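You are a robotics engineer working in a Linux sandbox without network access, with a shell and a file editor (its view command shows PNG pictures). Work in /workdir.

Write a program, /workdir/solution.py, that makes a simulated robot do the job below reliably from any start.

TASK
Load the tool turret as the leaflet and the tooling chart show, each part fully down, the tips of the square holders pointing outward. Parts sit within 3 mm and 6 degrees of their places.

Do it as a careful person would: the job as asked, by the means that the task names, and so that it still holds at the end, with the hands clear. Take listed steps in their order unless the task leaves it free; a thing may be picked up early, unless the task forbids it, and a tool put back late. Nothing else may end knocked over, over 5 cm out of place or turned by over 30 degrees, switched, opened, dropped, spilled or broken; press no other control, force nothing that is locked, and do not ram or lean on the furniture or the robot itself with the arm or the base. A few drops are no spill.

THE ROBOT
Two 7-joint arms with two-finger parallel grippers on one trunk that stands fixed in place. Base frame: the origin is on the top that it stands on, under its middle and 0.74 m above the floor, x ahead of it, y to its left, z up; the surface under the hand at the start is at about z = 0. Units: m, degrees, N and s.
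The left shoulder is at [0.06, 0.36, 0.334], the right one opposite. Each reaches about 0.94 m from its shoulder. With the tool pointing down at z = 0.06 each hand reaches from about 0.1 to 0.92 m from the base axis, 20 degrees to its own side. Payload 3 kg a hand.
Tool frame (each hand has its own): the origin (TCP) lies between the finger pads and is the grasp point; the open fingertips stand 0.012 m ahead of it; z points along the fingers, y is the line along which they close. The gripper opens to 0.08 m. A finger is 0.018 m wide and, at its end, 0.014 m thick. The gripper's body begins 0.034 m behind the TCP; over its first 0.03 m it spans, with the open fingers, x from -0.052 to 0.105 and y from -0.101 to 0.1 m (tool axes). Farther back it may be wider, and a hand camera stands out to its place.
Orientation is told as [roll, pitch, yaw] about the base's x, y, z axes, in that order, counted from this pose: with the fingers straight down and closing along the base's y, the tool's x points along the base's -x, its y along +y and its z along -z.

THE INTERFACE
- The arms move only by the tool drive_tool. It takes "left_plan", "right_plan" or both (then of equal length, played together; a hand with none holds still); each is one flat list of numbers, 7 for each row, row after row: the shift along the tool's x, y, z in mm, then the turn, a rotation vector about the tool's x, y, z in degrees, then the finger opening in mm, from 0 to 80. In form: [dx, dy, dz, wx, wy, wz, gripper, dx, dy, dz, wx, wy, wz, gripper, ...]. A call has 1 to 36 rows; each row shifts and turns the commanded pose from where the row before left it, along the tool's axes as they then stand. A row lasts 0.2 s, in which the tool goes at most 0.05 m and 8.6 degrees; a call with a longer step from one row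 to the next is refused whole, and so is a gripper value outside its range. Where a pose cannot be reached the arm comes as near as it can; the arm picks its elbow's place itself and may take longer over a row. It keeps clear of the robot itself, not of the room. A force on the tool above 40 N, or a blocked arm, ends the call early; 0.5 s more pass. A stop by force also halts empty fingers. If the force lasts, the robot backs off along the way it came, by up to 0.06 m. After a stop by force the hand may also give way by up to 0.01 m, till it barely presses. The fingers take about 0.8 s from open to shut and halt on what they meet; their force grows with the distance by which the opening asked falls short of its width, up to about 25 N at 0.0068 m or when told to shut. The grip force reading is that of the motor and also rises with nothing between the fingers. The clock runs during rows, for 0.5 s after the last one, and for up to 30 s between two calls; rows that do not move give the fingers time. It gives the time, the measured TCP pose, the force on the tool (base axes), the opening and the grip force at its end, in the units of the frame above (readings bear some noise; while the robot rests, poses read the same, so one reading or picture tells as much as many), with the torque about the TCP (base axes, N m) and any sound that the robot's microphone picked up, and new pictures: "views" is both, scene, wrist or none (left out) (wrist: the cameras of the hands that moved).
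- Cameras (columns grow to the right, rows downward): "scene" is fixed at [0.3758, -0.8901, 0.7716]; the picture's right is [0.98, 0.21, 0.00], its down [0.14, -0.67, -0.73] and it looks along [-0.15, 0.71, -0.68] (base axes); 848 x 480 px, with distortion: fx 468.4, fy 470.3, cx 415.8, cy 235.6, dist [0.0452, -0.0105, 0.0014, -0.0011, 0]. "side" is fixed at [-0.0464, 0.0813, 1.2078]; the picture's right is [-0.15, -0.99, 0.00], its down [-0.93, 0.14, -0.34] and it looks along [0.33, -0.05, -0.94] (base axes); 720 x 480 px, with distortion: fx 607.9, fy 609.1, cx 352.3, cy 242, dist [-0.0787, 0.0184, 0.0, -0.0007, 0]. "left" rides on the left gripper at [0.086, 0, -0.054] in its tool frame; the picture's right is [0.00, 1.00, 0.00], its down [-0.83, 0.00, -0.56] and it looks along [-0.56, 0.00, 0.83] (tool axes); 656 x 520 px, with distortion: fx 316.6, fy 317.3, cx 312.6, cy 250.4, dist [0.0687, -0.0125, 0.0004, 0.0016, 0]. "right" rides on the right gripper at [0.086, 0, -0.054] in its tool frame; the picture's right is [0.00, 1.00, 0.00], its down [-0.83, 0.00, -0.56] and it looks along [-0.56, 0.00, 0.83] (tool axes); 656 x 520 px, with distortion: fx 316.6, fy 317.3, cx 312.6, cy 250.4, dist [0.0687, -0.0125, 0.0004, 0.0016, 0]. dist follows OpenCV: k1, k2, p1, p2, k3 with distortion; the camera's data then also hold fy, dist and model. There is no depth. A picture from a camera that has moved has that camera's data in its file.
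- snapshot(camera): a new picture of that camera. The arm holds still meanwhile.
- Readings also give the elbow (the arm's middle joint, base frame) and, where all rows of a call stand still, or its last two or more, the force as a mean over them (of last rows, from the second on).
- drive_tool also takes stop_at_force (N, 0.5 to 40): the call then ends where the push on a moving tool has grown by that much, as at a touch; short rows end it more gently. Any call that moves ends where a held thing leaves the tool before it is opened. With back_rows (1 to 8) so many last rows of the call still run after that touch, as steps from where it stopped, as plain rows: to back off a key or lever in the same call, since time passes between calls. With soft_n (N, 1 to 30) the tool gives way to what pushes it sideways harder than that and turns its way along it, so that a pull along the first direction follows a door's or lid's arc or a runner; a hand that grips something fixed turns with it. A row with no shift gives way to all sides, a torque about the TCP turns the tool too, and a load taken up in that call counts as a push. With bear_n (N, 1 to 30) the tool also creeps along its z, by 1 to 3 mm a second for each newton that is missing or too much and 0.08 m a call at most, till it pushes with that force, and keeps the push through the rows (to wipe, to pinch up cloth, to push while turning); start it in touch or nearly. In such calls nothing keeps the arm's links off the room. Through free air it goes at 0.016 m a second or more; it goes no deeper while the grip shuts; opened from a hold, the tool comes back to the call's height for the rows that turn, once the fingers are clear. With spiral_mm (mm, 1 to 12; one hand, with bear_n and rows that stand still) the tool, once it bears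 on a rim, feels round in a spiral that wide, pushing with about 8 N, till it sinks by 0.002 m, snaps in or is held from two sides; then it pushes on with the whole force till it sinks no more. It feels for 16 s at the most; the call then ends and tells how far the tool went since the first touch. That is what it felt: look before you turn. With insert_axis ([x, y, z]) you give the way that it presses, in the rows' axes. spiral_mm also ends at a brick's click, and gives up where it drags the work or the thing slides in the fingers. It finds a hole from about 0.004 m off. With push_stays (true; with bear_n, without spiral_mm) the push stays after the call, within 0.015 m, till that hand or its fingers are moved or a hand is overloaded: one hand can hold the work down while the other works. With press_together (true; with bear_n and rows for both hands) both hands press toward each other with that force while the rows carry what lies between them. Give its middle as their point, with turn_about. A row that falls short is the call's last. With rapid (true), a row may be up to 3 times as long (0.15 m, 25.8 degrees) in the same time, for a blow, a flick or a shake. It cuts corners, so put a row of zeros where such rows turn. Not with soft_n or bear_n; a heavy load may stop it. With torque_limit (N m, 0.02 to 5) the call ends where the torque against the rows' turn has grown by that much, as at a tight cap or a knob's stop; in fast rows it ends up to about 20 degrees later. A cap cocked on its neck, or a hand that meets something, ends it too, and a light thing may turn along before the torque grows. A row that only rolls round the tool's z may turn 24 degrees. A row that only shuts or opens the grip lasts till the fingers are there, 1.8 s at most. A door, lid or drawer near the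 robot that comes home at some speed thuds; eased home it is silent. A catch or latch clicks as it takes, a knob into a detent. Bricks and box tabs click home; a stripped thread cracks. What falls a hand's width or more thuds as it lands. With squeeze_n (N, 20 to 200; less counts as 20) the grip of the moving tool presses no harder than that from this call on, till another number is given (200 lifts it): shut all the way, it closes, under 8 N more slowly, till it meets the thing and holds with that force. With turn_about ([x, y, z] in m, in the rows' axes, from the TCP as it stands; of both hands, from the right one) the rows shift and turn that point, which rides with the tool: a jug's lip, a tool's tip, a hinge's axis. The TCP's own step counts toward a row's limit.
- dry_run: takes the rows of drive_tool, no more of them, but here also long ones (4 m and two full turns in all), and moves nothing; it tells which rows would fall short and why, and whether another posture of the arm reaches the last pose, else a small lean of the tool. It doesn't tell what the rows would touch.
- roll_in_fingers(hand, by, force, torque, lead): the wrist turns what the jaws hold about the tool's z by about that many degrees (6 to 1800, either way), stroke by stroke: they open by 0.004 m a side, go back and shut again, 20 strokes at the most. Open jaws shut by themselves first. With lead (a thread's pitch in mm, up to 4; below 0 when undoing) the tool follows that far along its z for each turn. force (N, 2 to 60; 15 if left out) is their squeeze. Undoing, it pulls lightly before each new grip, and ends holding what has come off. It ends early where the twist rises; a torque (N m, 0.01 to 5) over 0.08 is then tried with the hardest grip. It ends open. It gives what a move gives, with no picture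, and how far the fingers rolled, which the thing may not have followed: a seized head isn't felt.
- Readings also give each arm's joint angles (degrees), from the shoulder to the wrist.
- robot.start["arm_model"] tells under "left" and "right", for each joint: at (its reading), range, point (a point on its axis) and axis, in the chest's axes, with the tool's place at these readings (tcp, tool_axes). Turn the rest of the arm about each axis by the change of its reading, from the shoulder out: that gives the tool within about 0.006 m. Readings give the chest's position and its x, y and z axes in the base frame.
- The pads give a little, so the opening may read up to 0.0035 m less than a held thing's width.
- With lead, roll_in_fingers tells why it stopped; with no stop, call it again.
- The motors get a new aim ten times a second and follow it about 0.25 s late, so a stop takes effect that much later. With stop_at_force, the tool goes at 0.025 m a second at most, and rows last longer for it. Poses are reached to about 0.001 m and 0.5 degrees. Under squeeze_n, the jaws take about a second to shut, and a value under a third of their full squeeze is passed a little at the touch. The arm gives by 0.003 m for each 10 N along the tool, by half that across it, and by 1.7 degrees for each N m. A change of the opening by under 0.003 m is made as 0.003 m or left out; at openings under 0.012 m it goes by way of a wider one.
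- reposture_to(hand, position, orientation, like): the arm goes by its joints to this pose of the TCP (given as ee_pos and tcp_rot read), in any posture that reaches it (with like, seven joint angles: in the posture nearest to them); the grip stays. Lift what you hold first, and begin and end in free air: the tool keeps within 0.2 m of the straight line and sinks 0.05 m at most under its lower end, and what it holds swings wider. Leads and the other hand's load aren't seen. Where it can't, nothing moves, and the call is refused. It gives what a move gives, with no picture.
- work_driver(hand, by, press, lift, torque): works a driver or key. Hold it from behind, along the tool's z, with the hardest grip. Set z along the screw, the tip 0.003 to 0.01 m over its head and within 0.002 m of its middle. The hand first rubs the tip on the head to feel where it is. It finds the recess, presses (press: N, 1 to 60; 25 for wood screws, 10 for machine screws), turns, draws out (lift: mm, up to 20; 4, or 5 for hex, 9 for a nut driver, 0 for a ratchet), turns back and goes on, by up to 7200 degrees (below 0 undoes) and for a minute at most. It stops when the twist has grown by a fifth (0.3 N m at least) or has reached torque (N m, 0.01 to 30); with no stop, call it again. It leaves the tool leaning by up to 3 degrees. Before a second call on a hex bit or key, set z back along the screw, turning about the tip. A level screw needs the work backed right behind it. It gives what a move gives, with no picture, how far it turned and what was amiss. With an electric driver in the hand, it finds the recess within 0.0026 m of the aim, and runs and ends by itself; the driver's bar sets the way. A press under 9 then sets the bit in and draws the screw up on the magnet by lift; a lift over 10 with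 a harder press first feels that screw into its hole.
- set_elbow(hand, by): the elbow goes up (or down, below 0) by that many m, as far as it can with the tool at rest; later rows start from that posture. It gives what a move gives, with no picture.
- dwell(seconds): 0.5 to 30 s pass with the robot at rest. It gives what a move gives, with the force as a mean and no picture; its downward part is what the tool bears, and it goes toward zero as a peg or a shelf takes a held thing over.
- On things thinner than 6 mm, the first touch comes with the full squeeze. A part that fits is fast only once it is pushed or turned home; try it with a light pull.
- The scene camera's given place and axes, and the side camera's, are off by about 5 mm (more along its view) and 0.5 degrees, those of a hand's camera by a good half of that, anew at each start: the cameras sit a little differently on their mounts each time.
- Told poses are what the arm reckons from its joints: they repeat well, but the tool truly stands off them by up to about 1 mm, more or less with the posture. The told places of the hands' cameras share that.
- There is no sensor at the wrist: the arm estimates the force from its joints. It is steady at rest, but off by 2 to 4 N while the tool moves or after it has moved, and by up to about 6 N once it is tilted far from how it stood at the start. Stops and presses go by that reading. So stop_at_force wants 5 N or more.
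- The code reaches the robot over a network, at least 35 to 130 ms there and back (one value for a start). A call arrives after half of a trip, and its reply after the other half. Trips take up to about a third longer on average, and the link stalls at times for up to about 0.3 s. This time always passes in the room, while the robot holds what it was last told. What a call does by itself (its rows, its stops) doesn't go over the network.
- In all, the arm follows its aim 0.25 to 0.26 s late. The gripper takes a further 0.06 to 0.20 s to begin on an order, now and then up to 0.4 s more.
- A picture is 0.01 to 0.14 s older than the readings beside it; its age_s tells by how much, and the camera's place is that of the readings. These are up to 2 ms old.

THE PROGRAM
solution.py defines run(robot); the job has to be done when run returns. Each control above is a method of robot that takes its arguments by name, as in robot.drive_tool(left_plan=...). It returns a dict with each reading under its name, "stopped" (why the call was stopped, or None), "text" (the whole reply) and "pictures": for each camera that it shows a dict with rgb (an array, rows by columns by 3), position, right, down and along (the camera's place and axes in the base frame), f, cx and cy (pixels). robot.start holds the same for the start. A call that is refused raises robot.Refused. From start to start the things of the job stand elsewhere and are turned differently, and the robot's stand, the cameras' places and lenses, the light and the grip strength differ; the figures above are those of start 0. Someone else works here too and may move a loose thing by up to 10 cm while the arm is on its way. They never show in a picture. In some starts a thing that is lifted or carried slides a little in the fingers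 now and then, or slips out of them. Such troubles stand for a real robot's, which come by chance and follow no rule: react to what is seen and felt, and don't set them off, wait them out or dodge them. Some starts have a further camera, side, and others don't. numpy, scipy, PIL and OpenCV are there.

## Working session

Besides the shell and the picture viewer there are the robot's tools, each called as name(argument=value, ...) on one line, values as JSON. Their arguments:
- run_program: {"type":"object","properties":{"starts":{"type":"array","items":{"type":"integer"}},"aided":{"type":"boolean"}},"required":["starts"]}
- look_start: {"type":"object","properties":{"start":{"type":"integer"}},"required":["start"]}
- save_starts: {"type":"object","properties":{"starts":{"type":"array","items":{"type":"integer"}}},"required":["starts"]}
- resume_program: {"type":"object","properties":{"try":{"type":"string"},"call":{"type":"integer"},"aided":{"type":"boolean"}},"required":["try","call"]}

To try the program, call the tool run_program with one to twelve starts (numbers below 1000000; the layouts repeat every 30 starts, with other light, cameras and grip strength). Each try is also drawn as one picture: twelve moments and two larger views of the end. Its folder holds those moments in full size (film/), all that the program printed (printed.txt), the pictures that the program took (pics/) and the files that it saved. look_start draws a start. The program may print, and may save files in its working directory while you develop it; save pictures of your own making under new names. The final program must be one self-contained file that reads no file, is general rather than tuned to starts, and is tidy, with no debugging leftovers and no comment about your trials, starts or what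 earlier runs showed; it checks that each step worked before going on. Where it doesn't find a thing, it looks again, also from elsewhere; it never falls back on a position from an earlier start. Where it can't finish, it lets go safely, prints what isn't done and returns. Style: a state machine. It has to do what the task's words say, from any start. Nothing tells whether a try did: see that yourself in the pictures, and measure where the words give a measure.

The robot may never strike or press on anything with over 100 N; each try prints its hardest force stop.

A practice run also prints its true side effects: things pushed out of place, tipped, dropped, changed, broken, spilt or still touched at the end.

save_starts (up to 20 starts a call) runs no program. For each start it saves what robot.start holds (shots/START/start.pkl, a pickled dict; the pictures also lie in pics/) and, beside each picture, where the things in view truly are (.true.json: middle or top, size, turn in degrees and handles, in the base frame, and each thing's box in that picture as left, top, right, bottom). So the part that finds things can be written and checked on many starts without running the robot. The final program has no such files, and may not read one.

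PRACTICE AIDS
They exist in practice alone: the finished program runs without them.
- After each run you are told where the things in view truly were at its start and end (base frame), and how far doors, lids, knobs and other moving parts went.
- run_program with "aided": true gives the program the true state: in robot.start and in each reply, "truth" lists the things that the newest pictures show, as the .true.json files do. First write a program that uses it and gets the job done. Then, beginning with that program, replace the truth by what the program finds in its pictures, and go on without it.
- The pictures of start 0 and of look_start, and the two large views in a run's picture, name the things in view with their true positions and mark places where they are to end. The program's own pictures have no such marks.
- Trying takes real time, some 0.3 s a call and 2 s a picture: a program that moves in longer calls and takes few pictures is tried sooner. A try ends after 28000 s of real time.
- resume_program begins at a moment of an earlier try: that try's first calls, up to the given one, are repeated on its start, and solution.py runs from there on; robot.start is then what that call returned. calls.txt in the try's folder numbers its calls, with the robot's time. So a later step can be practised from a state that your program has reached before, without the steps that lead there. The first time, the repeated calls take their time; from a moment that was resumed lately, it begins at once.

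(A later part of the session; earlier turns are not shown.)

```bash
cd /workdir; ls; ls dev src runs; wc -l src/*; cat src/p0_head.py src/p1_geometry.py
```

```text
dev
pics
runs
shots
solution.py
src
start0
view
dev:
__pycache__
ba0.py
cal0.npy
exp1.py
kin0.py
lib0.py
lib1.py
m1.py
m2.py
m3.py
mont.py
survey.py
t1.py
truth.py
vis0.py

runs:
002_start1
004_start0
005_start0
006_start0

src:
p0_head.py
p1_geometry.py
p2_things.py
p3_arm.py
   18 src/p0_head.py
  163 src/p1_geometry.py
  159 src/p2_things.py
  146 src/p3_arm.py
  486 total
"""Load the tool turret as the leaflet and the tooling chart show.

The hand cameras survey the bench and are calibrated on the turret. A state machine then takes
the leaflet's steps in order: it plans a carry, looks closely, grips, measures the part in the
fingers, sets it down, and checks the result. Lengths are in metres, angles in radians.
"""
import copy
import enum
import functools
import itertools
from collections import namedtuple

import cv2
import numpy as np
from scipy import ndimage
from scipy.optimize import least_squares
from scipy.spatial.transform import Rotation


# ---------------------------------------------------------------------------------- geometry

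X, Y, Z = np.eye(3)
rad = np.radians


def turn(axis, angle):
    """Rotation matrices about the x (0), y (1) or z (2) axis; angle may be an array."""
    angle = np.asarray(angle, float)
    i, j = (axis + 1) % 3, (axis + 2) % 3
    out = np.zeros(angle.shape + (3, 3))
    out[..., axis, axis] = 1
    out[..., i, i] = out[..., j, j] = np.cos(angle)
    out[..., j, i] = np.sin(angle)
    out[..., i, j] = -out[..., j, i]
    return out


def frame(place=(0, 0, 0), axes=np.eye(3)):
    """Homogeneous poses from places and rotation matrices, which broadcast."""
    place, axes = np.asarray(place, float), np.asarray(axes, float)
    out = np.zeros(np.broadcast_shapes(place.shape[:-1], axes.shape[:-2]) + (4, 4))
    out[..., :3, :3], out[..., :3, 3], out[..., 3, 3] = axes, place, 1
    return out


def spun(angle):
    return frame(axes=turn(2, angle))


def inverse(pose):
    axes = np.swapaxes(pose[..., :3, :3], -1, -2)
    return frame(-(axes @ pose[..., :3, 3:])[..., 0], axes)


def apply(pose, points):
    return points @ np.swapaxes(pose[..., :3, :3], -1, -2) + pose[..., None, :3, 3]


def shifted(pose, by):
    return frame(by) @ pose


def twist(six):
    """The poses given by a shift and a rotation vector."""
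    six = np.asarray(six, float)
    return frame(six[..., :3], Rotation.from_rotvec(six[..., 3:]).as_matrix())


def rotvec(axes):
    return Rotation.from_matrix(axes).as_rotvec()


def norm(vectors):
    return np.sqrt((np.asarray(vectors) ** 2).sum(-1))


def angle_between(a, b):
    return np.arccos(np.clip(np.dot(a, b) / norm(a) / norm(b), -1, 1))


def between(start, end, count):
    """count poses on the straight way from start (left out) to end."""
    share = np.arange(1, count + 1)[:, None] / count
    swing = Rotation.from_rotvec(share * rotvec(start[:3, :3].T @ end[:3, :3])).as_matrix()
    return frame(start[:3, 3] + share * (end[:3, 3] - start[:3, 3]), start[:3, :3] @ swing)


def circle(radius, count=32, phase=0.0):
    angles = phase + np.arange(count) * 2 * np.pi / count
    return radius * np.c_[np.cos(angles), np.sin(angles)]


def oblong(x0, x1, y0, y1, cut=0.0):
    """Corners of a rectangle, anticlockwise, with the corners cut off by so much."""
    if not cut:
        return np.array([(x1, y0), (x1, y1), (x0, y1), (x0, y0)])
    return np.array([(x1, y0 + cut), (x1, y1 - cut), (x1 - cut, y1), (x0 + cut, y1),
                     (x0, y1 - cut), (x0, y0 + cut), (x0 + cut, y0), (x1 - cut, y0)])


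def at_height(corners, z):
    return np.c_[corners, np.full(len(corners), z)]


class Solid:
    """A cylinder (section: a radius) or a convex prism (section: corners) in its own frame."""

    def __init__(self, section, low, high, colour=None, bevels=(0.0, 0.0), pose=np.eye(4)):
        self.round = np.isscalar(section)
        self.corners = circle(section, 48) if self.round else np.asarray(section, float)
        self.radius = norm(self.corners).max()
        self.low, self.high, self.colour, self.bevels = low, high, colour, bevels
        self.pose, self.inward = pose, inverse(pose)
        sides = np.roll(self.corners, -1, 0) - self.corners
        self.normals = np.c_[sides[:, 1], -sides[:, 0]] / norm(sides)[:, None]
        self.offsets = (self.normals * self.corners).sum(1)
        points = self.vertices()
        self.middle = (points.min(0) + points.max(0)) / 2
        self.size = norm(points - self.middle).max()

    def vertices(self):
        rings = []
        for z, bevel, way in zip((self.low, self.high), self.bevels, (1, -1)):
            rings.append(at_height(self.corners, z + way * bevel))
            if bevel:
                rings.append(at_height(self.corners * (1 - bevel / self.offsets.min()), z))
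        return apply(self.pose, np.vstack(rings))

    def surface(self, spacing):
        """Points all over the surface."""
        def steps(a, b):
            return np.linspace(a, b, int(np.ceil(np.max(norm(np.atleast_1d(b - a))) / spacing)) + 1)
        if self.round:
            rim = circle(self.radius, max(8, int(2 * np.pi * self.radius / spacing)))
        else:
            rim = np.vstack([steps(a, b)[:-1] for a, b in zip(self.corners, np.roll(self.corners, -1, 0))])
        grid = np.array(list(itertools.product(*map(steps, rim.min(0), rim.max(0)))))
        grid = grid[self._sideways(grid) < -spacing / 3]
        layers = [at_height(rim, z) for z in steps(self.low, self.high)]
        return apply(self.pose, np.vstack(layers + [at_height(grid, self.low), at_height(grid, self.high)]))

    def _sideways(self, points):
        if self.round:
            return np.hypot(points[..., 0], points[..., 1]) - self.radius
        return functools.reduce(np.maximum, (points[..., 0] * n[0] + points[..., 1] * n[1] - offset
                                             for n, offset in zip(self.normals, self.offsets)))

    def distance(self, points):
        points = apply(self.inward, points)
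        side = self._sideways(points)
        end = np.maximum(self.low - points[..., 2], points[..., 2] - self.high)
        return np.where((side > 0) & (end > 0), np.hypot(side, end), np.maximum(side, end))

    def entry(self, origin, rays, grown=0.0):
        """How far along the rays the solid begins; inf where they miss it."""
        origin, rays = apply(self.inward, origin), rays @ self.pose[:3, :3] + 1e-12
        ends = [(z - origin[..., 2]) / rays[..., 2] for z in (self.low - grown, self.high + grown)]
        near, far = np.minimum(*ends), np.maximum(*ends)
        (ox, oy), (rx, ry) = (origin[..., 0], origin[..., 1]), (rays[..., 0], rays[..., 1])
        if self.round:
            a, b = rx * rx + ry * ry, ox * rx + oy * ry
            square = b * b - a * (ox * ox + oy * oy - (self.radius + grown) ** 2)
            root = np.sqrt(np.maximum(square, 0))
            near, far = np.maximum(near, (-b - root) / a), np.minimum(far, (-b + root) / a)
        else:
            for (nx, ny), offset in zip(self.normals, self.offsets):
                rate = rx * nx + ry * ny
                reach = (offset + grown - ox * nx - oy * ny) / rate
                near = np.where(rate < 0, np.maximum(near, reach), near)
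                far = np.where(rate > 0, np.minimum(far, reach), far)
        return np.where((near < far) & (near > 0), near, np.inf)


def box(x0, x1, y0, y1, low, high, colour=None):
    return Solid(oblong(x0, x1, y0, y1), low, high, colour)


def profile_xz(corners, half_width, colour=None):
    """A prism whose section lies in the x-z plane."""
    return Solid(corners, -half_width, half_width, colour, pose=frame(axes=turn(0, np.pi / 2)))
```

```bash
cd /workdir; cat src/p2_things.py src/p3_arm.py
```

```text
# ---------------------------------------------------------------------- the things of the job

Mark = namedtuple("Mark", "solid points")                 # a flat outline on the top of a solid
Socket = namedtuple("Socket", "x y top floor radius")
Hold = namedtuple("Hold", "width heights spins offsets", defaults=((0,), (0.0,)))


class Kind:
    """The shape of a sort of thing. Its z axis points up when it stands, from its foot at 0."""

    def __init__(self, name, solids, marks=(), sockets=(), holds=(), lying=(), symmetric=True):
        self.name, self.solids, self.marks, self.sockets = name, solids, marks, sockets
        self.holds, self.symmetric = holds, symmetric
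        self.lying = [turn(1, rad(tilt)) @ turn(2, rad(spin)) for tilt, spin in lying]
        self.vertices = np.vstack([solid.vertices() for solid in solids])
        self.length = self.vertices[:, 2].max()
        self.middle = Z * self.length / 2
        self.size = norm(self.vertices - self.middle).max()
        self.shank = solids[0]

    def surface(self):
        return np.vstack([solid.surface(0.008) for solid in self.solids])

    def resting(self, xy, axes, level=0.0):
        """Poses with the middle over xy and the lowest point at that level."""
        axes, xy = np.asarray(axes), np.asarray(xy)
        place = np.zeros(np.broadcast_shapes(xy.shape[:-1], axes.shape[:-2]) + (3,))
        place[..., :2] = xy - (axes @ self.middle)[..., :2]
        place[..., 2] = level - (axes[..., 2, :] @ self.vertices.T).min(-1)
        return frame(place, axes)


def ring(solid, radius, z, xy=(0, 0)):
    return Mark(solid, at_height(circle(radius) + xy, z))


def shank(length, colour="steel", radius=0.01):
    return Solid(radius, 0, length, colour, (0.001, 0))


ROUND = Kind("round holder", [shank(0.032), Solid(0.0195, 0.032, 0.068, "black", (0.001, 0.0015))],
             marks=[ring(1, 0.0108, 0.0665)], sockets=[Socket(0, 0, 0.068, 0.038, 0.0108)],
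             holds=[Hold(0.039, (0.054, 0.06, 0.046)), Hold(0.02, (0.012,))], lying=[(90, 0)])
SQUARE = Kind("square holder",
              [shank(0.032), Solid(oblong(-0.02, 0.02, -0.02, 0.02, 0.0015), 0.032, 0.062, "grey", (0.001, 0.0015)),
               box(0.02, 0.04, -0.006, 0.006, 0.045, 0.056, "black"),
               Solid([(0.034, -0.005), (0.04, -0.005), (0.044, 0.005), (0.034, 0.005)], 0.056, 0.059, "gold")],
              marks=[ring(1, 0.004, 0.064, (x, 0)) for x in (-0.009, 0.009)],
              holds=[Hold(0.04, (0.049, 0.055), (0, 180)), Hold(0.04, (0.037, 0.047), (90, 270), (0.016, 0.019, 0.022))],
              lying=[(90, 180), (90, 90), (90, 270), (90, 0)][1:], symmetric=False)
STOPPER = Kind("red stopper", [shank(0.02, "red"), Solid(0.017, 0.02, 0.024, "red", (0.0005, 0.001)),
                               Solid(0.0095, 0.024, 0.044, "red", (0, 0.0015))],
               holds=[Hold(0.019, (0.036, 0.039, 0.042)), Hold(0.02, (0.008, 0.005, 0.002))],
               lying=[(70, 0), (111, 0)])
SLEEVE = Kind("sleeve", [shank(0.026, "gold"), Solid(0.014, 0.026, 0.038, "gold", (0.0005, 0.001))],
              marks=[ring(1, 0.0068, 0.037)], sockets=[Socket(0, 0, 0.038, -0.004, 0.0068)],
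              holds=[Hold(0.028, (0.0375, 0.041, 0.033), offsets=(0.0, 0.003)), Hold(0.02, (0.008,))], lying=[(81, 0)])
STOP = Kind("stock stop", [shank(0.044), Solid(0.016, 0.044, 0.068, "blue", (0.001, 0.002))],
            holds=[Hold(0.032, (0.056, 0.062)), Hold(0.02, (0.012,))], lying=[(83, 0)])
DRILL = Kind("twist drill", [Solid(0.006, 0, 0.116, "black", (0.001, 0.003))],
             holds=[Hold(0.012, (0.091, 0.1, 0.075), offsets=(0.0, 0.008))], lying=[(90, 0)])
REAMER = Kind("reamer", [shank(0.05, radius=0.006), Solid(0.0065, 0.05, 0.09, "steel")],
              holds=[Hold(0.013, (0.066, 0.076), offsets=(0.0, 0.008))], lying=[(90, 0)])
BORING_BAR = Kind("boring bar", [Solid(0.01, 0, 0.046, "steel", (0.001, 0.003)), Solid(0.007, 0.046, 0.078, "steel"),
                                 Solid(0.007, 0.078, 0.085, "gold"), Solid(0.007, 0.085, 0.092, "steel", (0, 0.001))],
                  holds=[Hold(0.014, (0.068, 0.078), offsets=(0.0, 0.004))], lying=[(90, 0)])
PARTS = {ROUND: 4, SQUARE: 2, STOPPER: 2, SLEEVE: 2, STOP: 1, DRILL: 1, REAMER: 1, BORING_BAR: 1}

# The leaflet's steps 2 to 5 with the chart's stations, numbered anticlockwise from the arrow.
STEPS = [[(SQUARE, 1), (SQUARE, 6), (STOPPER, 3), (STOPPER, 8)],
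         [(ROUND, 2), (ROUND, 4), (ROUND, 5), (ROUND, 7)],
         [(SLEEVE, 2), (SLEEVE, 5)],
         [(STOP, 7), (BORING_BAR, 4), (REAMER, 5), (DRILL, 2)]]

DECK, HUB = 0.056, 0.066
STATIONS = circle(0.086, 8, np.pi)
LABELS = circle(0.053, 8, np.pi)
ARROW = np.array([(-0.043, 0.0), (-0.032, -0.008), (-0.032, 0.008)])


def octagon(across):
    return circle(across / 2 / np.cos(np.pi / 8), 8, np.pi / 8)


TURRET = Kind("turret", [Solid(octagon(0.228), 0, DECK, "grey"), Solid(octagon(0.132), DECK, HUB, "grey"),
                         box(-0.013, 0.013, -0.135, 0.135, 0, 0.008, "blue")],
              marks=[Mark(0, at_height(octagon(0.228), DECK))] + [ring(0, 0.011, DECK, xy) for xy in STATIONS]
              + [Mark(1, at_height(oblong(-0.009, 0.009, -0.009, 0.009) + xy, HUB)) for xy in LABELS],
              sockets=[Socket(x, y, DECK, 0.018, 0.0108) for x, y in STATIONS], symmetric=False)


def stand(name, length, width, height, holes):
    top = oblong(-length / 2, length / 2, -width / 2, width / 2, 0.005)
    return Kind(name, [Solid(top, 0, height, "cream")], symmetric=False,
                marks=[Mark(0, at_height(top, height))] + [ring(0, r, height, (x, y)) for x, y, r in holes],
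                sockets=[Socket(x, y, height, 0.004, r) for x, y, r in holes])


def board(name, width):
    return Kind(name, [profile_xz([(-0.097, 0), (0.097, 0), (0.097, 0.265), (0.088, 0.265)], width / 2, "paper")],
                symmetric=False)


HOLDER_STAND = stand("holder stand", 0.132, 0.132, 0.038,
                     [(x, y, 0.011) for x in (-0.038, 0.038) for y in (-0.038, 0.038)])
TOOL_STAND = stand("tool stand", 0.162, 0.052, 0.032, [(-0.055, 0, 0.011), (0, 0, 0.007), (0.055, 0, 0.011)])
LEAFLET, CHART = board("leaflet", 0.42), board("tooling chart", 0.34)
BACK_WALL = Kind("back wall", [box(0, 0.1, -1.2, 1.2, 0, 0.8)], symmetric=False)
MAST = Kind("camera mast", [Solid(0.052, 0, 0.08), box(-0.115, 0.078, -0.034, 0.034, 0.07, 0.105),
                            Solid(0.028, 0, 0.9, pose=frame((0, 0, 0.1), turn(1, rad(-11))))], symmetric=False)
FOOT = Kind("arm's foot", [Solid(0.073, 0, 0.06), Solid(0.064, 0.06, 0.15),
                           Solid(oblong(-0.157, 0.025, -0.097, 0.097, 0.01), 0, 0.022),
                           Solid(oblong(-0.13, 0.03, -0.088, 0.088, 0.025), 0.022, 0.11)], symmetric=False)


class Thing:
    """A thing at a pose in the base frame."""

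    def __init__(self, kind, pose):
        self.kind, self.pose = kind, pose

    @property
    def middle(self):
        return self.pose[:3, :3] @ self.kind.middle + self.pose[:3, 3]

    @property
    def axis(self):
        return self.pose[:3, 2]

    def distance(self, points):
        local = apply(inverse(self.pose), points)
        return np.min([solid.distance(local) for solid in self.kind.solids], 0)

    def entry(self, origin, rays, grown=0.0, without=None):
        origin, rays = apply(inverse(self.pose), origin[None]), rays @ self.pose[:3, :3]
        return functools.reduce(np.minimum, (solid.entry(origin, rays, grown) for i, solid
                                             in enumerate(self.kind.solids) if i != without), np.full(len(rays), np.inf))

    def seat(self, socket, kind):
        """The pose of a part of that kind when it is fully down in the socket."""
        wide = [solid.low for solid in kind.solids if solid.radius > socket.radius]
        depth = min([socket.top - socket.floor] + wide)
        return self.pose @ frame((socket.x, socket.y, socket.top - depth))


def clearance(things, points, radii=0.0, enough=0.05):
    """The least gap, at most `enough`, from each set of balls (sets, balls, 3) to things and bench."""
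    gaps = np.minimum((points[..., 2] - radii).min(-1), enough)
    low, high = points.min(-2), points.max(-2)
    reach = enough + np.max(radii)
    for thing in things:
        outside = np.maximum(np.maximum(low - thing.middle, thing.middle - high), 0)
        near = norm(outside) < thing.kind.size + reach
        if near.any():
            gaps[near] = np.minimum(gaps[near], (thing.distance(points[near]) - radii).min(-1))
    return gaps


# ---------------------------------------------------------------------------------- the robot

DOWN = np.diag([-1.0, 1.0, -1.0])                         # the tool's axes at roll = pitch = yaw = 0
CAMERA = frame((0.086, 0, -0.054), turn(1, rad(-34.2)) @ turn(2, np.pi / 2))
WIDEST = 0.08
PAD = 0.003                                               # the pads' middle lies so far ahead of the TCP
HAND_BODY = [Solid(oblong(-0.023, 0.023, -0.104, 0.104, 0.006), -0.125, -0.034),
             box(-0.053, -0.02, -0.019, 0.019, -0.08, -0.043),
             profile_xz([(0.098, -0.046), (0.072, -0.064), (0.086, -0.083), (0.112, -0.066)][::-1], 0.014),
             profile_xz([(0.03, -0.087), (0.03, -0.098), (0.08, -0.077), (0.076, -0.066)], 0.006),
             Solid(0.046, -0.16, -0.105), box(-0.03, 0.03, -0.1, 0.1, -0.152, -0.108)]
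BODY_POINTS = np.vstack([solid.surface(spacing) for solid, spacing
                         in zip(HAND_BODY, (0.011, 0.01, 0.01, 0.012, 0.018, 0.025))])
HAND_BALLS = np.array([(0, y, z) for y in (-0.075, -0.025, 0.025, 0.075) for z in (-0.06, -0.115)]
                      + [(0.09, 0, -0.064), (0.05, 0, -0.08), (-0.03, 0, -0.06), (0, -0.04, -0.01), (0, 0.04, -0.01)])
HAND_RADII = np.array([0.038] * 8 + [0.025, 0.025, 0.032, 0.03, 0.03])

# Balls that fill the right arm's links: the joint, from, to, radius. The left arm is its mirror image.
LINKS = [(0, (0, 0, -0.19), (0, 0, -0.12), 0.058), (0, (0, -0.02, -0.09), (0, -0.07, 0), 0.06),
         (1, (0, 0.07, 0), (0, 0.02, 0.09), 0.06), (1, (0, 0, 0.12), (0, 0, 0.23), 0.06),
         (2, (0, 0, 0.24), (0.0825, 0.052, 0.316), 0.061), (3, (0, -0.052, 0), (-0.0825, 0, 0.09), 0.061),
         (4, (0, 0, -0.28), (0, 0, -0.215), 0.058), (4, (0, 0.04, -0.18), (0, 0.085, -0.09), 0.04),
         (4, (0, 0.08, -0.03), (0, 0.06, 0), 0.052), (5, (0, 0, 0), (-0.088, 0, 0), 0.05),
         (5, (-0.088, 0, -0.045), (-0.088, 0, 0.06), 0.047)]
BALL_JOINT = np.repeat([link[0] for link in LINKS], 3)
BALL_PLACE = np.vstack([np.linspace(link[1], link[2], 3) for link in LINKS])
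BALL_RADII = np.r_[np.repeat([link[3] for link in LINKS], 3), HAND_RADII]
TRUNK, FOREARM, HAND = slice(0, 12), slice(21, None), slice(len(BALL_JOINT), None)
UPPER_ARM, LOWER_ARM, WRIST = np.array([0.0825, 0, 0.316]), np.array([-0.0825, 0, 0.384]), np.array([-0.088, 0, 0.207])


def fingers(opening):
    """The solids of both fingers in the tool frame."""
    solids = []
    for side in (turn(2, np.pi / 2), turn(2, -np.pi / 2)):
        pose = frame(side @ (X * opening / 2), side @ turn(0, np.pi / 2))
        solids += [Solid([(0, -0.006), (0.0145, -0.006), (0.0145, 0.012), (0, 0.012)], -0.009, 0.009, pose=pose),
                   Solid([(0.006, -0.034), (0.027, -0.034), (0.027, -0.027), (0.0145, -0.006), (0.004, -0.006)],
                         -0.0105, 0.0105, pose=pose)]
    return solids


@functools.cache
def finger_points(opening):
    return np.vstack([solid.surface(0.006) for solid in fingers(opening)])


def tool_axes(pitch, yaw):
    return turn(2, yaw) @ turn(1, pitch) @ DOWN


def looking(target, distance, yaw, dip):
    """The tool pose whose camera looks at the target, toward yaw and so far below the horizon."""
    axes = tool_axes(dip - rad(55.8), yaw) @ CAMERA[:3, :3]
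    return frame(target - distance * axes[:, 2], axes) @ inverse(CAMERA)


class Arm:
    """Kinematics and state of one arm."""

    def __init__(self, name, start):
        model = start["arm_model"][name]
        self.name = name
        self.side = 1 if name == "left" else -1
        self.shoulder = np.add(start["chest position"], model["point"][0])
        self.low, self.high = rad(model["range"]).T
        self.signs = np.array([-self.side, 1] * 3 + [-self.side])
        self.mirror = np.array([1, -self.side, 1])
        self.mount = np.eye(4)                            # correction of the camera's told pose
        self.asked = WIDEST                               # the opening last asked for
        self.read(start)

    def read(self, reply):
        def value(key):
            return np.array(reply[f"{self.name}_{key}"], float)
        self.pose = frame(value("ee_pos"), Rotation.from_euler("xyz", value("tcp_rot"), True).as_matrix() @ DOWN)
        self.joints, self.force, self.opening = rad(value("joint angles")), value("force"), float(value("width"))

    def chain(self, joints):
        """Origins and axes of the seven links; the last is the tool."""
        angles = np.moveaxis(joints * self.signs, -1, 0)
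        axes = list(itertools.accumulate((turn(2 - i % 2, a) for i, a in enumerate(angles)), np.matmul))
        elbow = self.shoulder + axes[2] @ UPPER_ARM
        wrist = elbow + axes[3] @ LOWER_ARM
        shoulder = np.broadcast_to(self.shoulder, elbow.shape)
        return np.stack([shoulder] * 3 + [elbow, wrist, wrist, wrist + axes[5] @ WRIST], -2), np.stack(axes, -3)

    def tool(self, joints):
        origins, axes = self.chain(joints)
        return frame(origins[..., 6, :], axes[..., 6, :, :])

    def balls(self, joints):
        origins, axes = self.chain(joints)
        links = origins[..., BALL_JOINT, :] + np.einsum("...kij,kj->...ki", axes[..., BALL_JOINT, :, :],
                                                       BALL_PLACE * self.mirror)
        return np.concatenate([links, apply(frame(origins[..., 6, :], axes[..., 6, :, :]), HAND_BALLS)], -2)

    def slack(self, joints):
        """How far each joint is from its nearer end."""
        return np.minimum(joints - self.low, self.high - joints)

    def postures(self, pose, count=110):
        """Joint angles that reach the pose, for a sweep of the last joint."""
        q7 = np.linspace(self.low[6], self.high[6], count) * self.signs[6]
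        hand = pose[:3, :3] @ turn(2, -q7)
        span = pose[:3, 3] - hand @ WRIST - self.shoulder
        bend = (norm(span) ** 2 - UPPER_ARM @ UPPER_ARM - LOWER_ARM @ LOWER_ARM) / (2 * norm(UPPER_ARM) * norm(LOWER_ARM))
        q4 = np.arccos(np.clip(bend, -1, 1)) + angle_between(UPPER_ARM, LOWER_ARM)
        in_forearm = turn(1, -q4) @ UPPER_ARM + LOWER_ARM
        in_hand = np.einsum("nji,nj->ni", hand, span)
        sine = -in_hand[:, 1] / in_forearm[:, 0]
        valid = (abs(bend) < 1) & (abs(sine) < 1)
        first = np.arcsin(np.clip(sine, -1, 1))
        found = []
        for q5 in (first, np.copysign(np.pi, first) - first):
            q6 = np.arctan2(in_forearm[:, 0] * np.cos(q5), in_forearm[:, 2]) - np.arctan2(in_hand[:, 0], in_hand[:, 2])
            q6 = (q6 + np.pi / 2) % (2 * np.pi) - np.pi / 2
            upper = hand @ turn(1, -q6) @ turn(2, -q5) @ turn(1, -q4)
            for way in (1, -1):
                joints = self.signs * np.c_[np.arctan2(way * upper[:, 1, 2], way * upper[:, 0, 2]),
                                            way * np.arccos(np.clip(upper[:, 2, 2], -1, 1)),
                                            np.arctan2(way * upper[:, 2, 1], -way * upper[:, 2, 0]), q4, q5, q6, q7]
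                found.append(joints[valid & (self.slack(joints).min(1) > rad(1))])
        return np.vstack(found)

    def follow(self, joints, poses):
        """The joint angles along a way of the tool, from each of the given postures, with least motion."""
        path = []
        for pose in poses:
            for _ in range(2):
                origins, axes = self.chain(joints)
                lines = np.stack([axes[..., i, :, 2 - i % 2] for i in range(7)], -2) * self.signs[:, None]
                jacobian = np.concatenate([np.cross(lines, origins[..., 6:, :] - origins), lines], -1)
                error = np.concatenate([pose[:3, 3] - origins[..., 6, :],
                                        rotvec(pose[:3, :3] @ np.swapaxes(axes[..., 6, :, :], -1, -2))], -1)
                square = np.swapaxes(jacobian, -1, -2) @ jacobian + 1e-6 * np.eye(6)
                joints = joints + (jacobian @ np.linalg.solve(square, error[..., None]))[..., 0]
            path.append(joints)
        return np.stack(path, -2)

    def own_gap(self, balls):
        """The gap between the forearm and hand and the arm's own shoulder."""
        gaps = norm(balls[..., FOREARM, None, :] - balls[..., None, TRUNK, :])
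        return (gaps - BALL_RADII[FOREARM, None] - BALL_RADII[TRUNK]).min((-1, -2))
```

```bash
cd /workdir; cat dev/lib0.py dev/lib1.py dev/vis0.py dev/truth.py dev/mont.py; cat dev/t1.py; cat dev/ba0.py
```

```text
import numpy as np, pickle, os, time
from scipy.spatial.transform import Rotation as Rot
R0=np.diag([-1.,1,-1])
def rpy(r,p,y): return Rot.from_euler('xyz',[r,p,y],degrees=True).as_matrix()@R0
class Bot:
    def __init__(s,robot):
        s.r=robot; s.last=robot.start; s.grip={'left':80,'right':80}; s.log=[]
    def pose(s,h): return np.array(s.last[h+'_ee_pos']), rpy(*s.last[h+'_tcp_rot'])
    def rows(s,h,p,R,g,step=0.045,turn=8.0):
        p0,Ra=s.pose(h)
        rv=Rot.from_matrix(Ra.T@R).as_rotvec()
        n=int(max(1,np.ceil(np.linalg.norm(p-p0)/step),np.ceil(np.degrees(np.linalg.norm(rv))/turn)))
        out=[]
        for i in range(n):
            Ri=Ra@Rot.from_rotvec(rv*i/n).as_matrix()
            out+=list(Ri.T@(p-p0)/n*1000)+list(np.degrees(rv/n))+[g]
        return [float(x) for x in out]
    def move(s,h,p,R,g=None,step=0.045,turn=8.0,**kw):
        p=np.array(p,float)
        if g is not None: s.grip[h]=g
        rows=s.rows(h,p,R,s.grip[h],step,turn)
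        while rows:
            t=time.time()
            s.last=s.r.drive_tool(**{h+'_plan':rows[:36*7]},**kw); rows=rows[36*7:]
            q,Q=s.pose(h)
            print(h,'err',np.round((q-p)*1000,1),np.round(np.degrees(Rot.from_matrix(R.T@Q).as_rotvec()),1),'F',s.last[h+'_force'],'w',s.last[h+'_width'],'q',s.last[h+'_joint angles'],'stop',s.last['stopped'],'clk',s.last['clock'],round(time.time()-t,1))
            if s.last['stopped']: print(s.last['text']); break
        return s.last
    def snap(s,c,tag=''):
        t=time.time()
        r=s.r.snapshot(camera=c)
        s.log.append((tag,c,r))
        print('snap',c,tag,round(time.time()-t,1))
        return r
    def save(s):
        pickle.dump(s.log,open('log.pkl','wb'))
import sys; sys.path.insert(0,'/workdir/dev')
from lib0 import *
LO=np.radians([-164,-99,-164,6,-164,-33,-209]); HI=np.radians([164,99,164,174,164,179,119])
SH={'left':np.array([.06,.36,.334]),'right':np.array([.06,-.36,.334])}
SG={'left':np.array([-1,1,-1,1,-1,1,-1.]),'right':np.ones(7)}
def rz(a):
    a=np.asarray(a,float);c,s=np.cos(a),np.sin(a);R=np.zeros(a.shape+(3,3));R[...,0,0]=R[...,1,1]=c;R[...,0,1]=-s;R[...,1,0]=s;R[...,2,2]=1;return R
def ry(a):
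    a=np.asarray(a,float);c,s=np.cos(a),np.sin(a);R=np.zeros(a.shape+(3,3));R[...,0,0]=R[...,2,2]=c;R[...,0,2]=s;R[...,2,0]=-s;R[...,1,1]=1;return R
def frames(h,q):
    q=np.asarray(q)*SG[h]
    R1=rz(q[...,0]);R2=R1@ry(q[...,1]);R3=R2@rz(q[...,2]);R4=R3@ry(q[...,3]);R5=R4@rz(q[...,4]);R6=R5@ry(q[...,5]);R7=R6@rz(q[...,6])
    S=SH[h]+0*R1[...,0];E=S+R3@[.0825,0,.316];W=E+R4@[-.0825,0,.384];T=W+R6@[-.088,0,.207]
    return np.stack([S,S,E,E,W,W,T],-2),np.stack([R1,R2,R3,R4,R5,R6,R7],-3)
def jac(h,q):
    P,R=frames(h,q)
    A=np.array([R[i][:,2 if i%2==0 else 1]*SG[h][i] for i in range(7)])
    P2=P.copy();P2[2]=P[0]
    return np.vstack([np.cross(A,P[6]-P2).T,A.T]),P[6],R[6]
def ik(h,p,R,n=83):
    q7=np.linspace(LO[6],HI[6],n)*SG[h][6]
    R6=R@rz(-q7);W=p-R6@[-.088,0,.207]-SH[h]
    l1,l2=np.hypot(.0825,.316),np.hypot(.0825,.384)
    c=((W**2).sum(-1)-l1**2-l2**2)/(2*l1*l2)
    q4=np.arccos(np.clip(c,-1,1))+np.arctan2(.0825,.316)+np.arctan2(.0825,.384)
    v=ry(-q4)@[.0825,0,.316]+[-.0825,0,.384]
    u=np.einsum('nji,nj->ni',R6,W)
    s=-u[:,1]/v[:,0];ok=(abs(c)<1)&(abs(s)<1)
    out=[]
    for q5 in (np.arcsin(np.clip(s,-1,1)),np.pi-np.arcsin(np.clip(s,-1,1))):
        q5=(q5+np.pi)%(2*np.pi)-np.pi
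        q6=np.arctan2(v[:,0]*np.cos(q5),v[:,2])-np.arctan2(u[:,0],u[:,2]);q6=(q6+1.5)%(2*np.pi)-1.5
        R3=R6@ry(-q6)@rz(-q5)@ry(-q4)
        for k in (1,-1):
            q=np.stack([np.arctan2(k*R3[:,1,2],k*R3[:,0,2]),k*np.arccos(np.clip(R3[:,2,2],-1,1)),np.arctan2(k*R3[:,2,1],-k*R3[:,2,0]),q4,q5,q6,q7],-1)*SG[h]
            out.append(q[ok&(q>=LO).all(1)&(q<=HI).all(1)])
    return np.vstack(out)
def best(h,p,R,q0=None):
    Q=ik(h,np.array(p,float),R,165)
    if len(Q)==0: return None
    m=np.minimum(Q-LO,HI-Q)
    c=(np.exp(-m/0.15)).sum(1)*3+0.3*Q[:,2]**2+0.1*Q[:,0]**2+0.1*Q[:,4]**2
    return Q[np.argmin(c)]
def to_rpy(R): return [float(x) for x in Rot.from_matrix(R@R0).as_euler('xyz',degrees=True)]
CAM=np.array([[0,1,0],[-.8269,0,-.5623],[-.5623,0,.8269]]).T; CP=np.array([.086,0,-.054])
def lookat(target,dist,az,el,roll=0):
    """camera looks along azimuth az, el degrees below the horizon"""
    R=rpy(0,el-55.8,az)
    R=R@Rot.from_rotvec(CAM[:,2]*np.radians(roll)).as_matrix()
    c=np.array(target)-dist*(R@CAM[:,2])
    return c-R@CP,R
class Bot1(Bot):
    def q(s,h): return np.radians(s.last[h+'_joint angles'])
    def post(s,h,p,R,q=None):
        if q is None: q=best(h,p,R)
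        if q is None: print('no ik',p); return False
        t=time.time();c=s.last['clock']
        try: s.last=s.r.reposture_to(hand=h,position=[float(x) for x in p],orientation=to_rpy(R),like=[float(x) for x in np.degrees(q)])
        except s.r.Refused as e: print('refused',np.round(p,3),np.round(np.degrees(q)),e); return False
        a,Q=s.pose(h)
        print('post',h,np.round((a-p)*1000,1),np.round(np.degrees(Rot.from_matrix(R.T@Q).as_rotvec()),1),'want',np.round(np.degrees(q)).astype(int),'dq',np.round(np.degrees(s.q(h)-q),1),s.last['stopped'],round(s.last['clock']-c,1),round(time.time()-t,1))
        return True
    def snap(s,c,tag=''):
        r=s.r.snapshot(camera=c)
        s.log.append((tag,c,r['pictures'][c],{k:v for k,v in s.last.items() if k!='pictures'},r.get('truth')))
        return r
if __name__=='__main__':
    for h in SH:
        q=np.radians([7.4, -29.2, 13.1, 147.4, 7.0, 61.3, 15.6]);P,R=frames(h,q);print(P[6])
        Q=ik(h,P[6],R[6]);P2,R2=frames(h,Q);print(len(Q),abs(P2[:,6]-P[6]).max(),abs(R2[:,6]-R[6]).max())
    # compare with the pseudo-inverse
    h='left'
    seq=[([-1.4,-24.6,0,140.7,0,64,-1.4],None,None),([7.4,-29.2,13.1,147.4,7.0,61.3,15.6],0,0),([0.6,-9.6,18.0,152.4,-4.8,22.9,23.1],0,0),([2.6,-1.6,26.0,143.0,-15.3,25.7,41.8],0,0),([8.8,9.3,28.7,129.4,-24.9,32.6,56.4],0,0),([11.9,15.1,26.9,134.9,-29.5,26.8,63.3],0,0),([3.4,5.6,25.8,148.8,-23.8,18.6,51.2],0,0),([-2.5,-2.4,21.9,159.5,-9.1,13.6,28.2],0,0),([17.9,-9.0,39.3,148.7,8.5,38.8,50.4],0,0),([17.7,7.3,38.7,152.0,-11.0,22.7,66.1],0,0),([1.5,20.4,41.3,124.3,7.7,62.7,38.6],0,0),([-9.9,-37.1,23.2,144.4,17.0,100.6,3.9],0,0)]
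    for a,b in zip(seq,seq[1:]):
        q=np.radians(a[0]);qb=np.radians(b[0]);_,p0,Ra=jac(h,q);_,p1,Rb=jac(h,qb);rv=Rot.from_matrix(Rb@Ra.T).as_rotvec()
        for t in np.r_[np.linspace(0,1,40),1,1]:
            J,p,R=jac(h,q)
            e=np.r_[p0+(p1-p0)*t-p,Rot.from_matrix(Rot.from_rotvec(rv*t).as_matrix()@Ra@R.T).as_rotvec()]
            q=q+np.linalg.pinv(J)@e
        print(np.round(np.degrees(q-qb),1))
import numpy as np, cv2, pickle, sys
sys.path.insert(0,'/workdir/dev')
from lib1 import *
from scipy.optimize import least_squares
from scipy.ndimage import map_coordinates
np.set_printoptions(precision=4,suppress=True,linewidth=170)
class V:
    def __init__(s,l):
        s.tag,s.hand,p,s.rd,s.truth=l
        s.rgb=p['rgb'];s.R0=Rot.from_matrix(np.c_[p['right'],p['down'],p['along']]).as_matrix();s.p0=np.array(p['position'])
        s.f=np.array([p['f'],p['fy']]);s.c=np.array([p['cx'],p['cy']]);s.d=np.array(p['dist']);s.cal(np.zeros(6))
        s.img=cv2.GaussianBlur(s.rgb.astype(np.float32),(0,0),0.6)
    def cal(s,c):
        s.R=s.R0@Rot.from_rotvec(c[3:]).as_matrix();s.p=s.p0+s.R0@c[:3]
    def proj(s,X):
        Y=(np.asarray(X)-s.p)@s.R;x=Y[...,0]/Y[...,2];y=Y[...,1]/Y[...,2];r=x*x+y*y;k1,k2,p1,p2,k3=s.d
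        g=1+r*(k1+r*(k2+r*k3))
        return np.stack([x*g+2*p1*x*y+p2*(r+2*x*x),y*g+p1*(r+2*y*y)+2*p2*x*y],-1)*s.f+s.c
    def ray(s,uv):
        K=np.array([[s.f[0],0,s.c[0]],[0,s.f[1],s.c[1]],[0,0,1]])
        n=cv2.undistortPointsIter(np.array(uv,float).reshape(-1,1,2),K,s.d,None,None,(3,30,1e-9)).reshape(-1,2)
        return np.c_[n,np.ones(len(n))]@s.R.T
    def hit(s,uv,z):
        d=s.ray(uv);return s.p+d*((z-s.p[2])/d[:,2])[:,None]
    def rect(s,c,ex,ey,n,res):
        g=(np.arange(n)-(n-1)/2)*res
        X=np.array(c)+g[None,:,None]*np.array(ex)+g[:,None,None]*np.array(ey)
        uv=s.proj(X).astype(np.float32)
        return cv2.remap(s.rgb,uv[...,0],uv[...,1],cv2.INTER_CUBIC)
def grid(im,res,step=0.01):
    im=im.copy();n=im.shape[0]
    for k in range(-30,31):
        u=int(round((n-1)/2+k*step/res))
        if 0<=u<n:
            col=(255,0,0) if k==0 else (0,255,0)
            im[u,::4]=col;im[::4,u]=col
            cv2.putText(im,str(int(k*step*1000)),(u+1,10),0,0.33,(255,255,0),1);cv2.putText(im,str(int(-k*step*1000)),(0,u-1),0,0.33,(255,255,0),1)
    return im
import json, glob
def truth(s):
    d={}
    for f in glob.glob(f'/workdir/shots/{s}/pics/*.true.json'):
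        for t in json.load(open(f))['things']:
            d[(t['name'],tuple(t['centre']))]=t
    return sorted(d.values(), key=lambda t:t['name'])
if __name__=='__main__':
    import collections
    c=collections.defaultdict(list)
    for s in range(30):
        for t in truth(s): c[t['name']].append((s,t))
    for n,l in c.items():
        print('==',n,len(l), {tuple(t['size']) for s,t in l}, {tuple(t['foot_top_z']) for s,t in l}, {t['tilt'] for s,t in l}, {k for s,t in l for k in t})
        print('  ',' '.join(f"{s}:({t['centre'][0]:.3f},{t['centre'][1]:.3f},{t['yaw']:.0f})" for s,t in l))
import cv2, numpy as np, sys
def mont(files, out, cols=2, scale=1.0, labels=None):
    ims=[cv2.imread(f) if isinstance(f,str) else f for f in files]
    if scale!=1: ims=[cv2.resize(i,None,fx=scale,fy=scale,interpolation=cv2.INTER_AREA if scale<1 else cv2.INTER_CUBIC) for i in ims]
    h=max(i.shape[0] for i in ims); w=max(i.shape[1] for i in ims)
    rows=(len(ims)+cols-1)//cols
    M=np.zeros((rows*h,cols*w,3),np.uint8)
    for k,i in enumerate(ims):
        if i.ndim==2: i=cv2.cvtColor(i,cv2.COLOR_GRAY2BGR)
        r,c=divmod(k,cols); M[r*h:r*h+i.shape[0],c*w:c*w+i.shape[1]]=i
        if labels: cv2.putText(M,str(labels[k]),(c*w+4,r*h+16),0,0.5,(0,255,255),1)
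    cv2.imwrite(out,M)
if __name__=='__main__':
    mont(sys.argv[4:],sys.argv[1],int(sys.argv[2]),float(sys.argv[3]),labels=[a.split('/')[-1] for a in sys.argv[4:]])
import pickle
src=''.join(open(f'/workdir/src/{n}.py').read() for n in ('p0_head','p1_geometry','p2_things','p3_arm'))
exec(src)
np.set_printoptions(precision=3,suppress=True,linewidth=170)
st=pickle.load(open('/workdir/shots/0/start.pkl','rb'))
A={h:Arm(h,st) for h in ('left','right')}
print(A['left'].tool(A['left'].joints)-A['left'].pose, len(BODY_POINTS), len(finger_points(0.05)), CAMERA)
for s in HAND_BODY+fingers(0.04)+LEAFLET.solids+SQUARE.solids: print(s.distance(s.middle[None]),end=' ')
print()
def gap(h,q):
    a=A[h];b=a.balls(rad(np.array(q,float)));f=Thing(FOOT,frame([.06,a.shoulder[1],0]))
    return a.own_gap(b), (f.distance(b[FOREARM])-BALL_RADII[FOREARM]).min()
for tag,h,q in [('ref','left',[-49,-66,58,171,76,53,-51]),('ref','right',[47,-91,-81,174,-81,92,-49]),('ref','left',[41,-69,-76,170,-73,71,-43]),('ok','left',[42,-71,-67,169,-57,88,31]),('ok','right',[26,-71,-79,170,-59,92,43]),('drv','right',[38.4,-11.1,-82.9,173.7,-28.2,36.3,15.1]),('drv','left',[44.3,-81,-61.3,173.7,-56.6,89.1,38.8]),('drv','right',[10.0,-40.7,-57.0,173.2,-37.1,67.0,24.0]),('drv','left',[38.8,-30.1,-70.1,173.4,-50.7,46.5,19.8])]:
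    print(tag,np.array(gap(h,q)))
def path(h,a,b):
    q=rad(np.linspace(a,b,21));T=A[h].tool(q);p=T[:,:3,3];d=(p[-1]-p[0])/norm(p[-1]-p[0]);off=norm(np.cross(p-p[0],d)).max()
    return 'off %.3f sink %.3f gap %.3f'%(off,min(p[0,2],p[-1,2])-p[:,2].min(),A[h].own_gap(A[h].balls(q)).min())
H=[-12,-33,-2,146,-1,67,-13]
print('ref',path('right',[93.7,-16.8,-74,159.2,146.2,-29.9,-119.5],[31,-14,10,139,3,55,-51]))
print('ok ',path('right',H,[93,-15,-74,159,149,-29,-123]))
print('ok ',path('right',[93.7,-16.8,-74,159.2,146.2,-29.9,-119.5],[47,-23,-25,157,81,49,-129]))
print('ref',path('right',[10,-40.7,-57,173.2,-37.1,67,24],[-1,-3,36,124,16,80,29]))
print('ref',path('right',[10,-40.7,-57,173.2,-37.1,67,24],[52,21,10,113,-16,70,-19]))
print('ok ',path('right',[10,-40.7,-57,173.2,-37.1,67,24],H))
print('ref',path('right',H,[47,-91,-81,174,-81,92,-49]))
print('ref',path('left',H,[41,-69,-76,170,-73,71,-43]))
print('ok ',path('right',H,[26,-71,-79,170,-59,92,43]))
from vis0 import *
L=[V(l) for l in pickle.load(open('/workdir/runs/005_start0/log.pkl','rb'))]
T=[v for v in L if v.tag=='turret']
obs=[]
for v in T:
    im=v.rect([.345,0,.062],[1,0,0],[0,1,0],400,0.0005).astype(np.float32)
    g=im.mean(2);th=cv2.morphologyEx(g,cv2.MORPH_TOPHAT,np.ones((55,55)))
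    m=(th>0.5*np.percentile(th,98)).astype(np.uint8)
    cs,_=cv2.findContours(m,cv2.RETR_EXTERNAL,cv2.CHAIN_APPROX_NONE)
    k=0
    for c in cs:
        (x,y),(w,h),a=cv2.minAreaRect(c)
        if 28<w<44 and 28<h<44 and cv2.contourArea(c)>0.88*w*h:
            M=cv2.moments(c);X=np.array([.345+(M['m10']/M['m00']-199.5)*.0005,(M['m01']/M['m00']-199.5)*.0005,.062])
            if 0.04<np.hypot(X[0]-.345,X[1])<0.07:
                obs.append((v,int(round(np.arctan2(X[1],X[0]-.345)/(np.pi/4)))%8,v.proj(X)));k+=1
    print(k,end=' ')
def res(x):
    for v in T: v.cal(x[:6] if v.hand=='left' else x[6:12])
    return np.concatenate([v.proj(x[12:15]+x[15]*np.array([np.cos(k*np.pi/4+x[16]),np.sin(k*np.pi/4+x[16]),0]))-uv for v,k,uv in obs])
r=least_squares(res,np.r_[np.zeros(12),.345,0,.06,.055,0],loss='soft_l1');print(r.x,np.std(r.fun))
res(r.x)
for v in T: print(v.hand,np.mean([e for e,o in zip(r.fun.reshape(-1,2),obs) if o[0] is v],0),np.std([e for e,o in zip(r.fun.reshape(-1,2),obs) if o[0] is v],0))
np.save('/workdir/dev/cal0.npy',r.x)
c=r.x[12:15]
cv2.imwrite('/workdir/view/a.png',np.hstack([grid(T[0].rect([c[0],c[1],z],[0,-1,0],[-1,0,0],900,0.0003),0.0003) for z in (c[2],0.05)])[:,:,::-1])
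```

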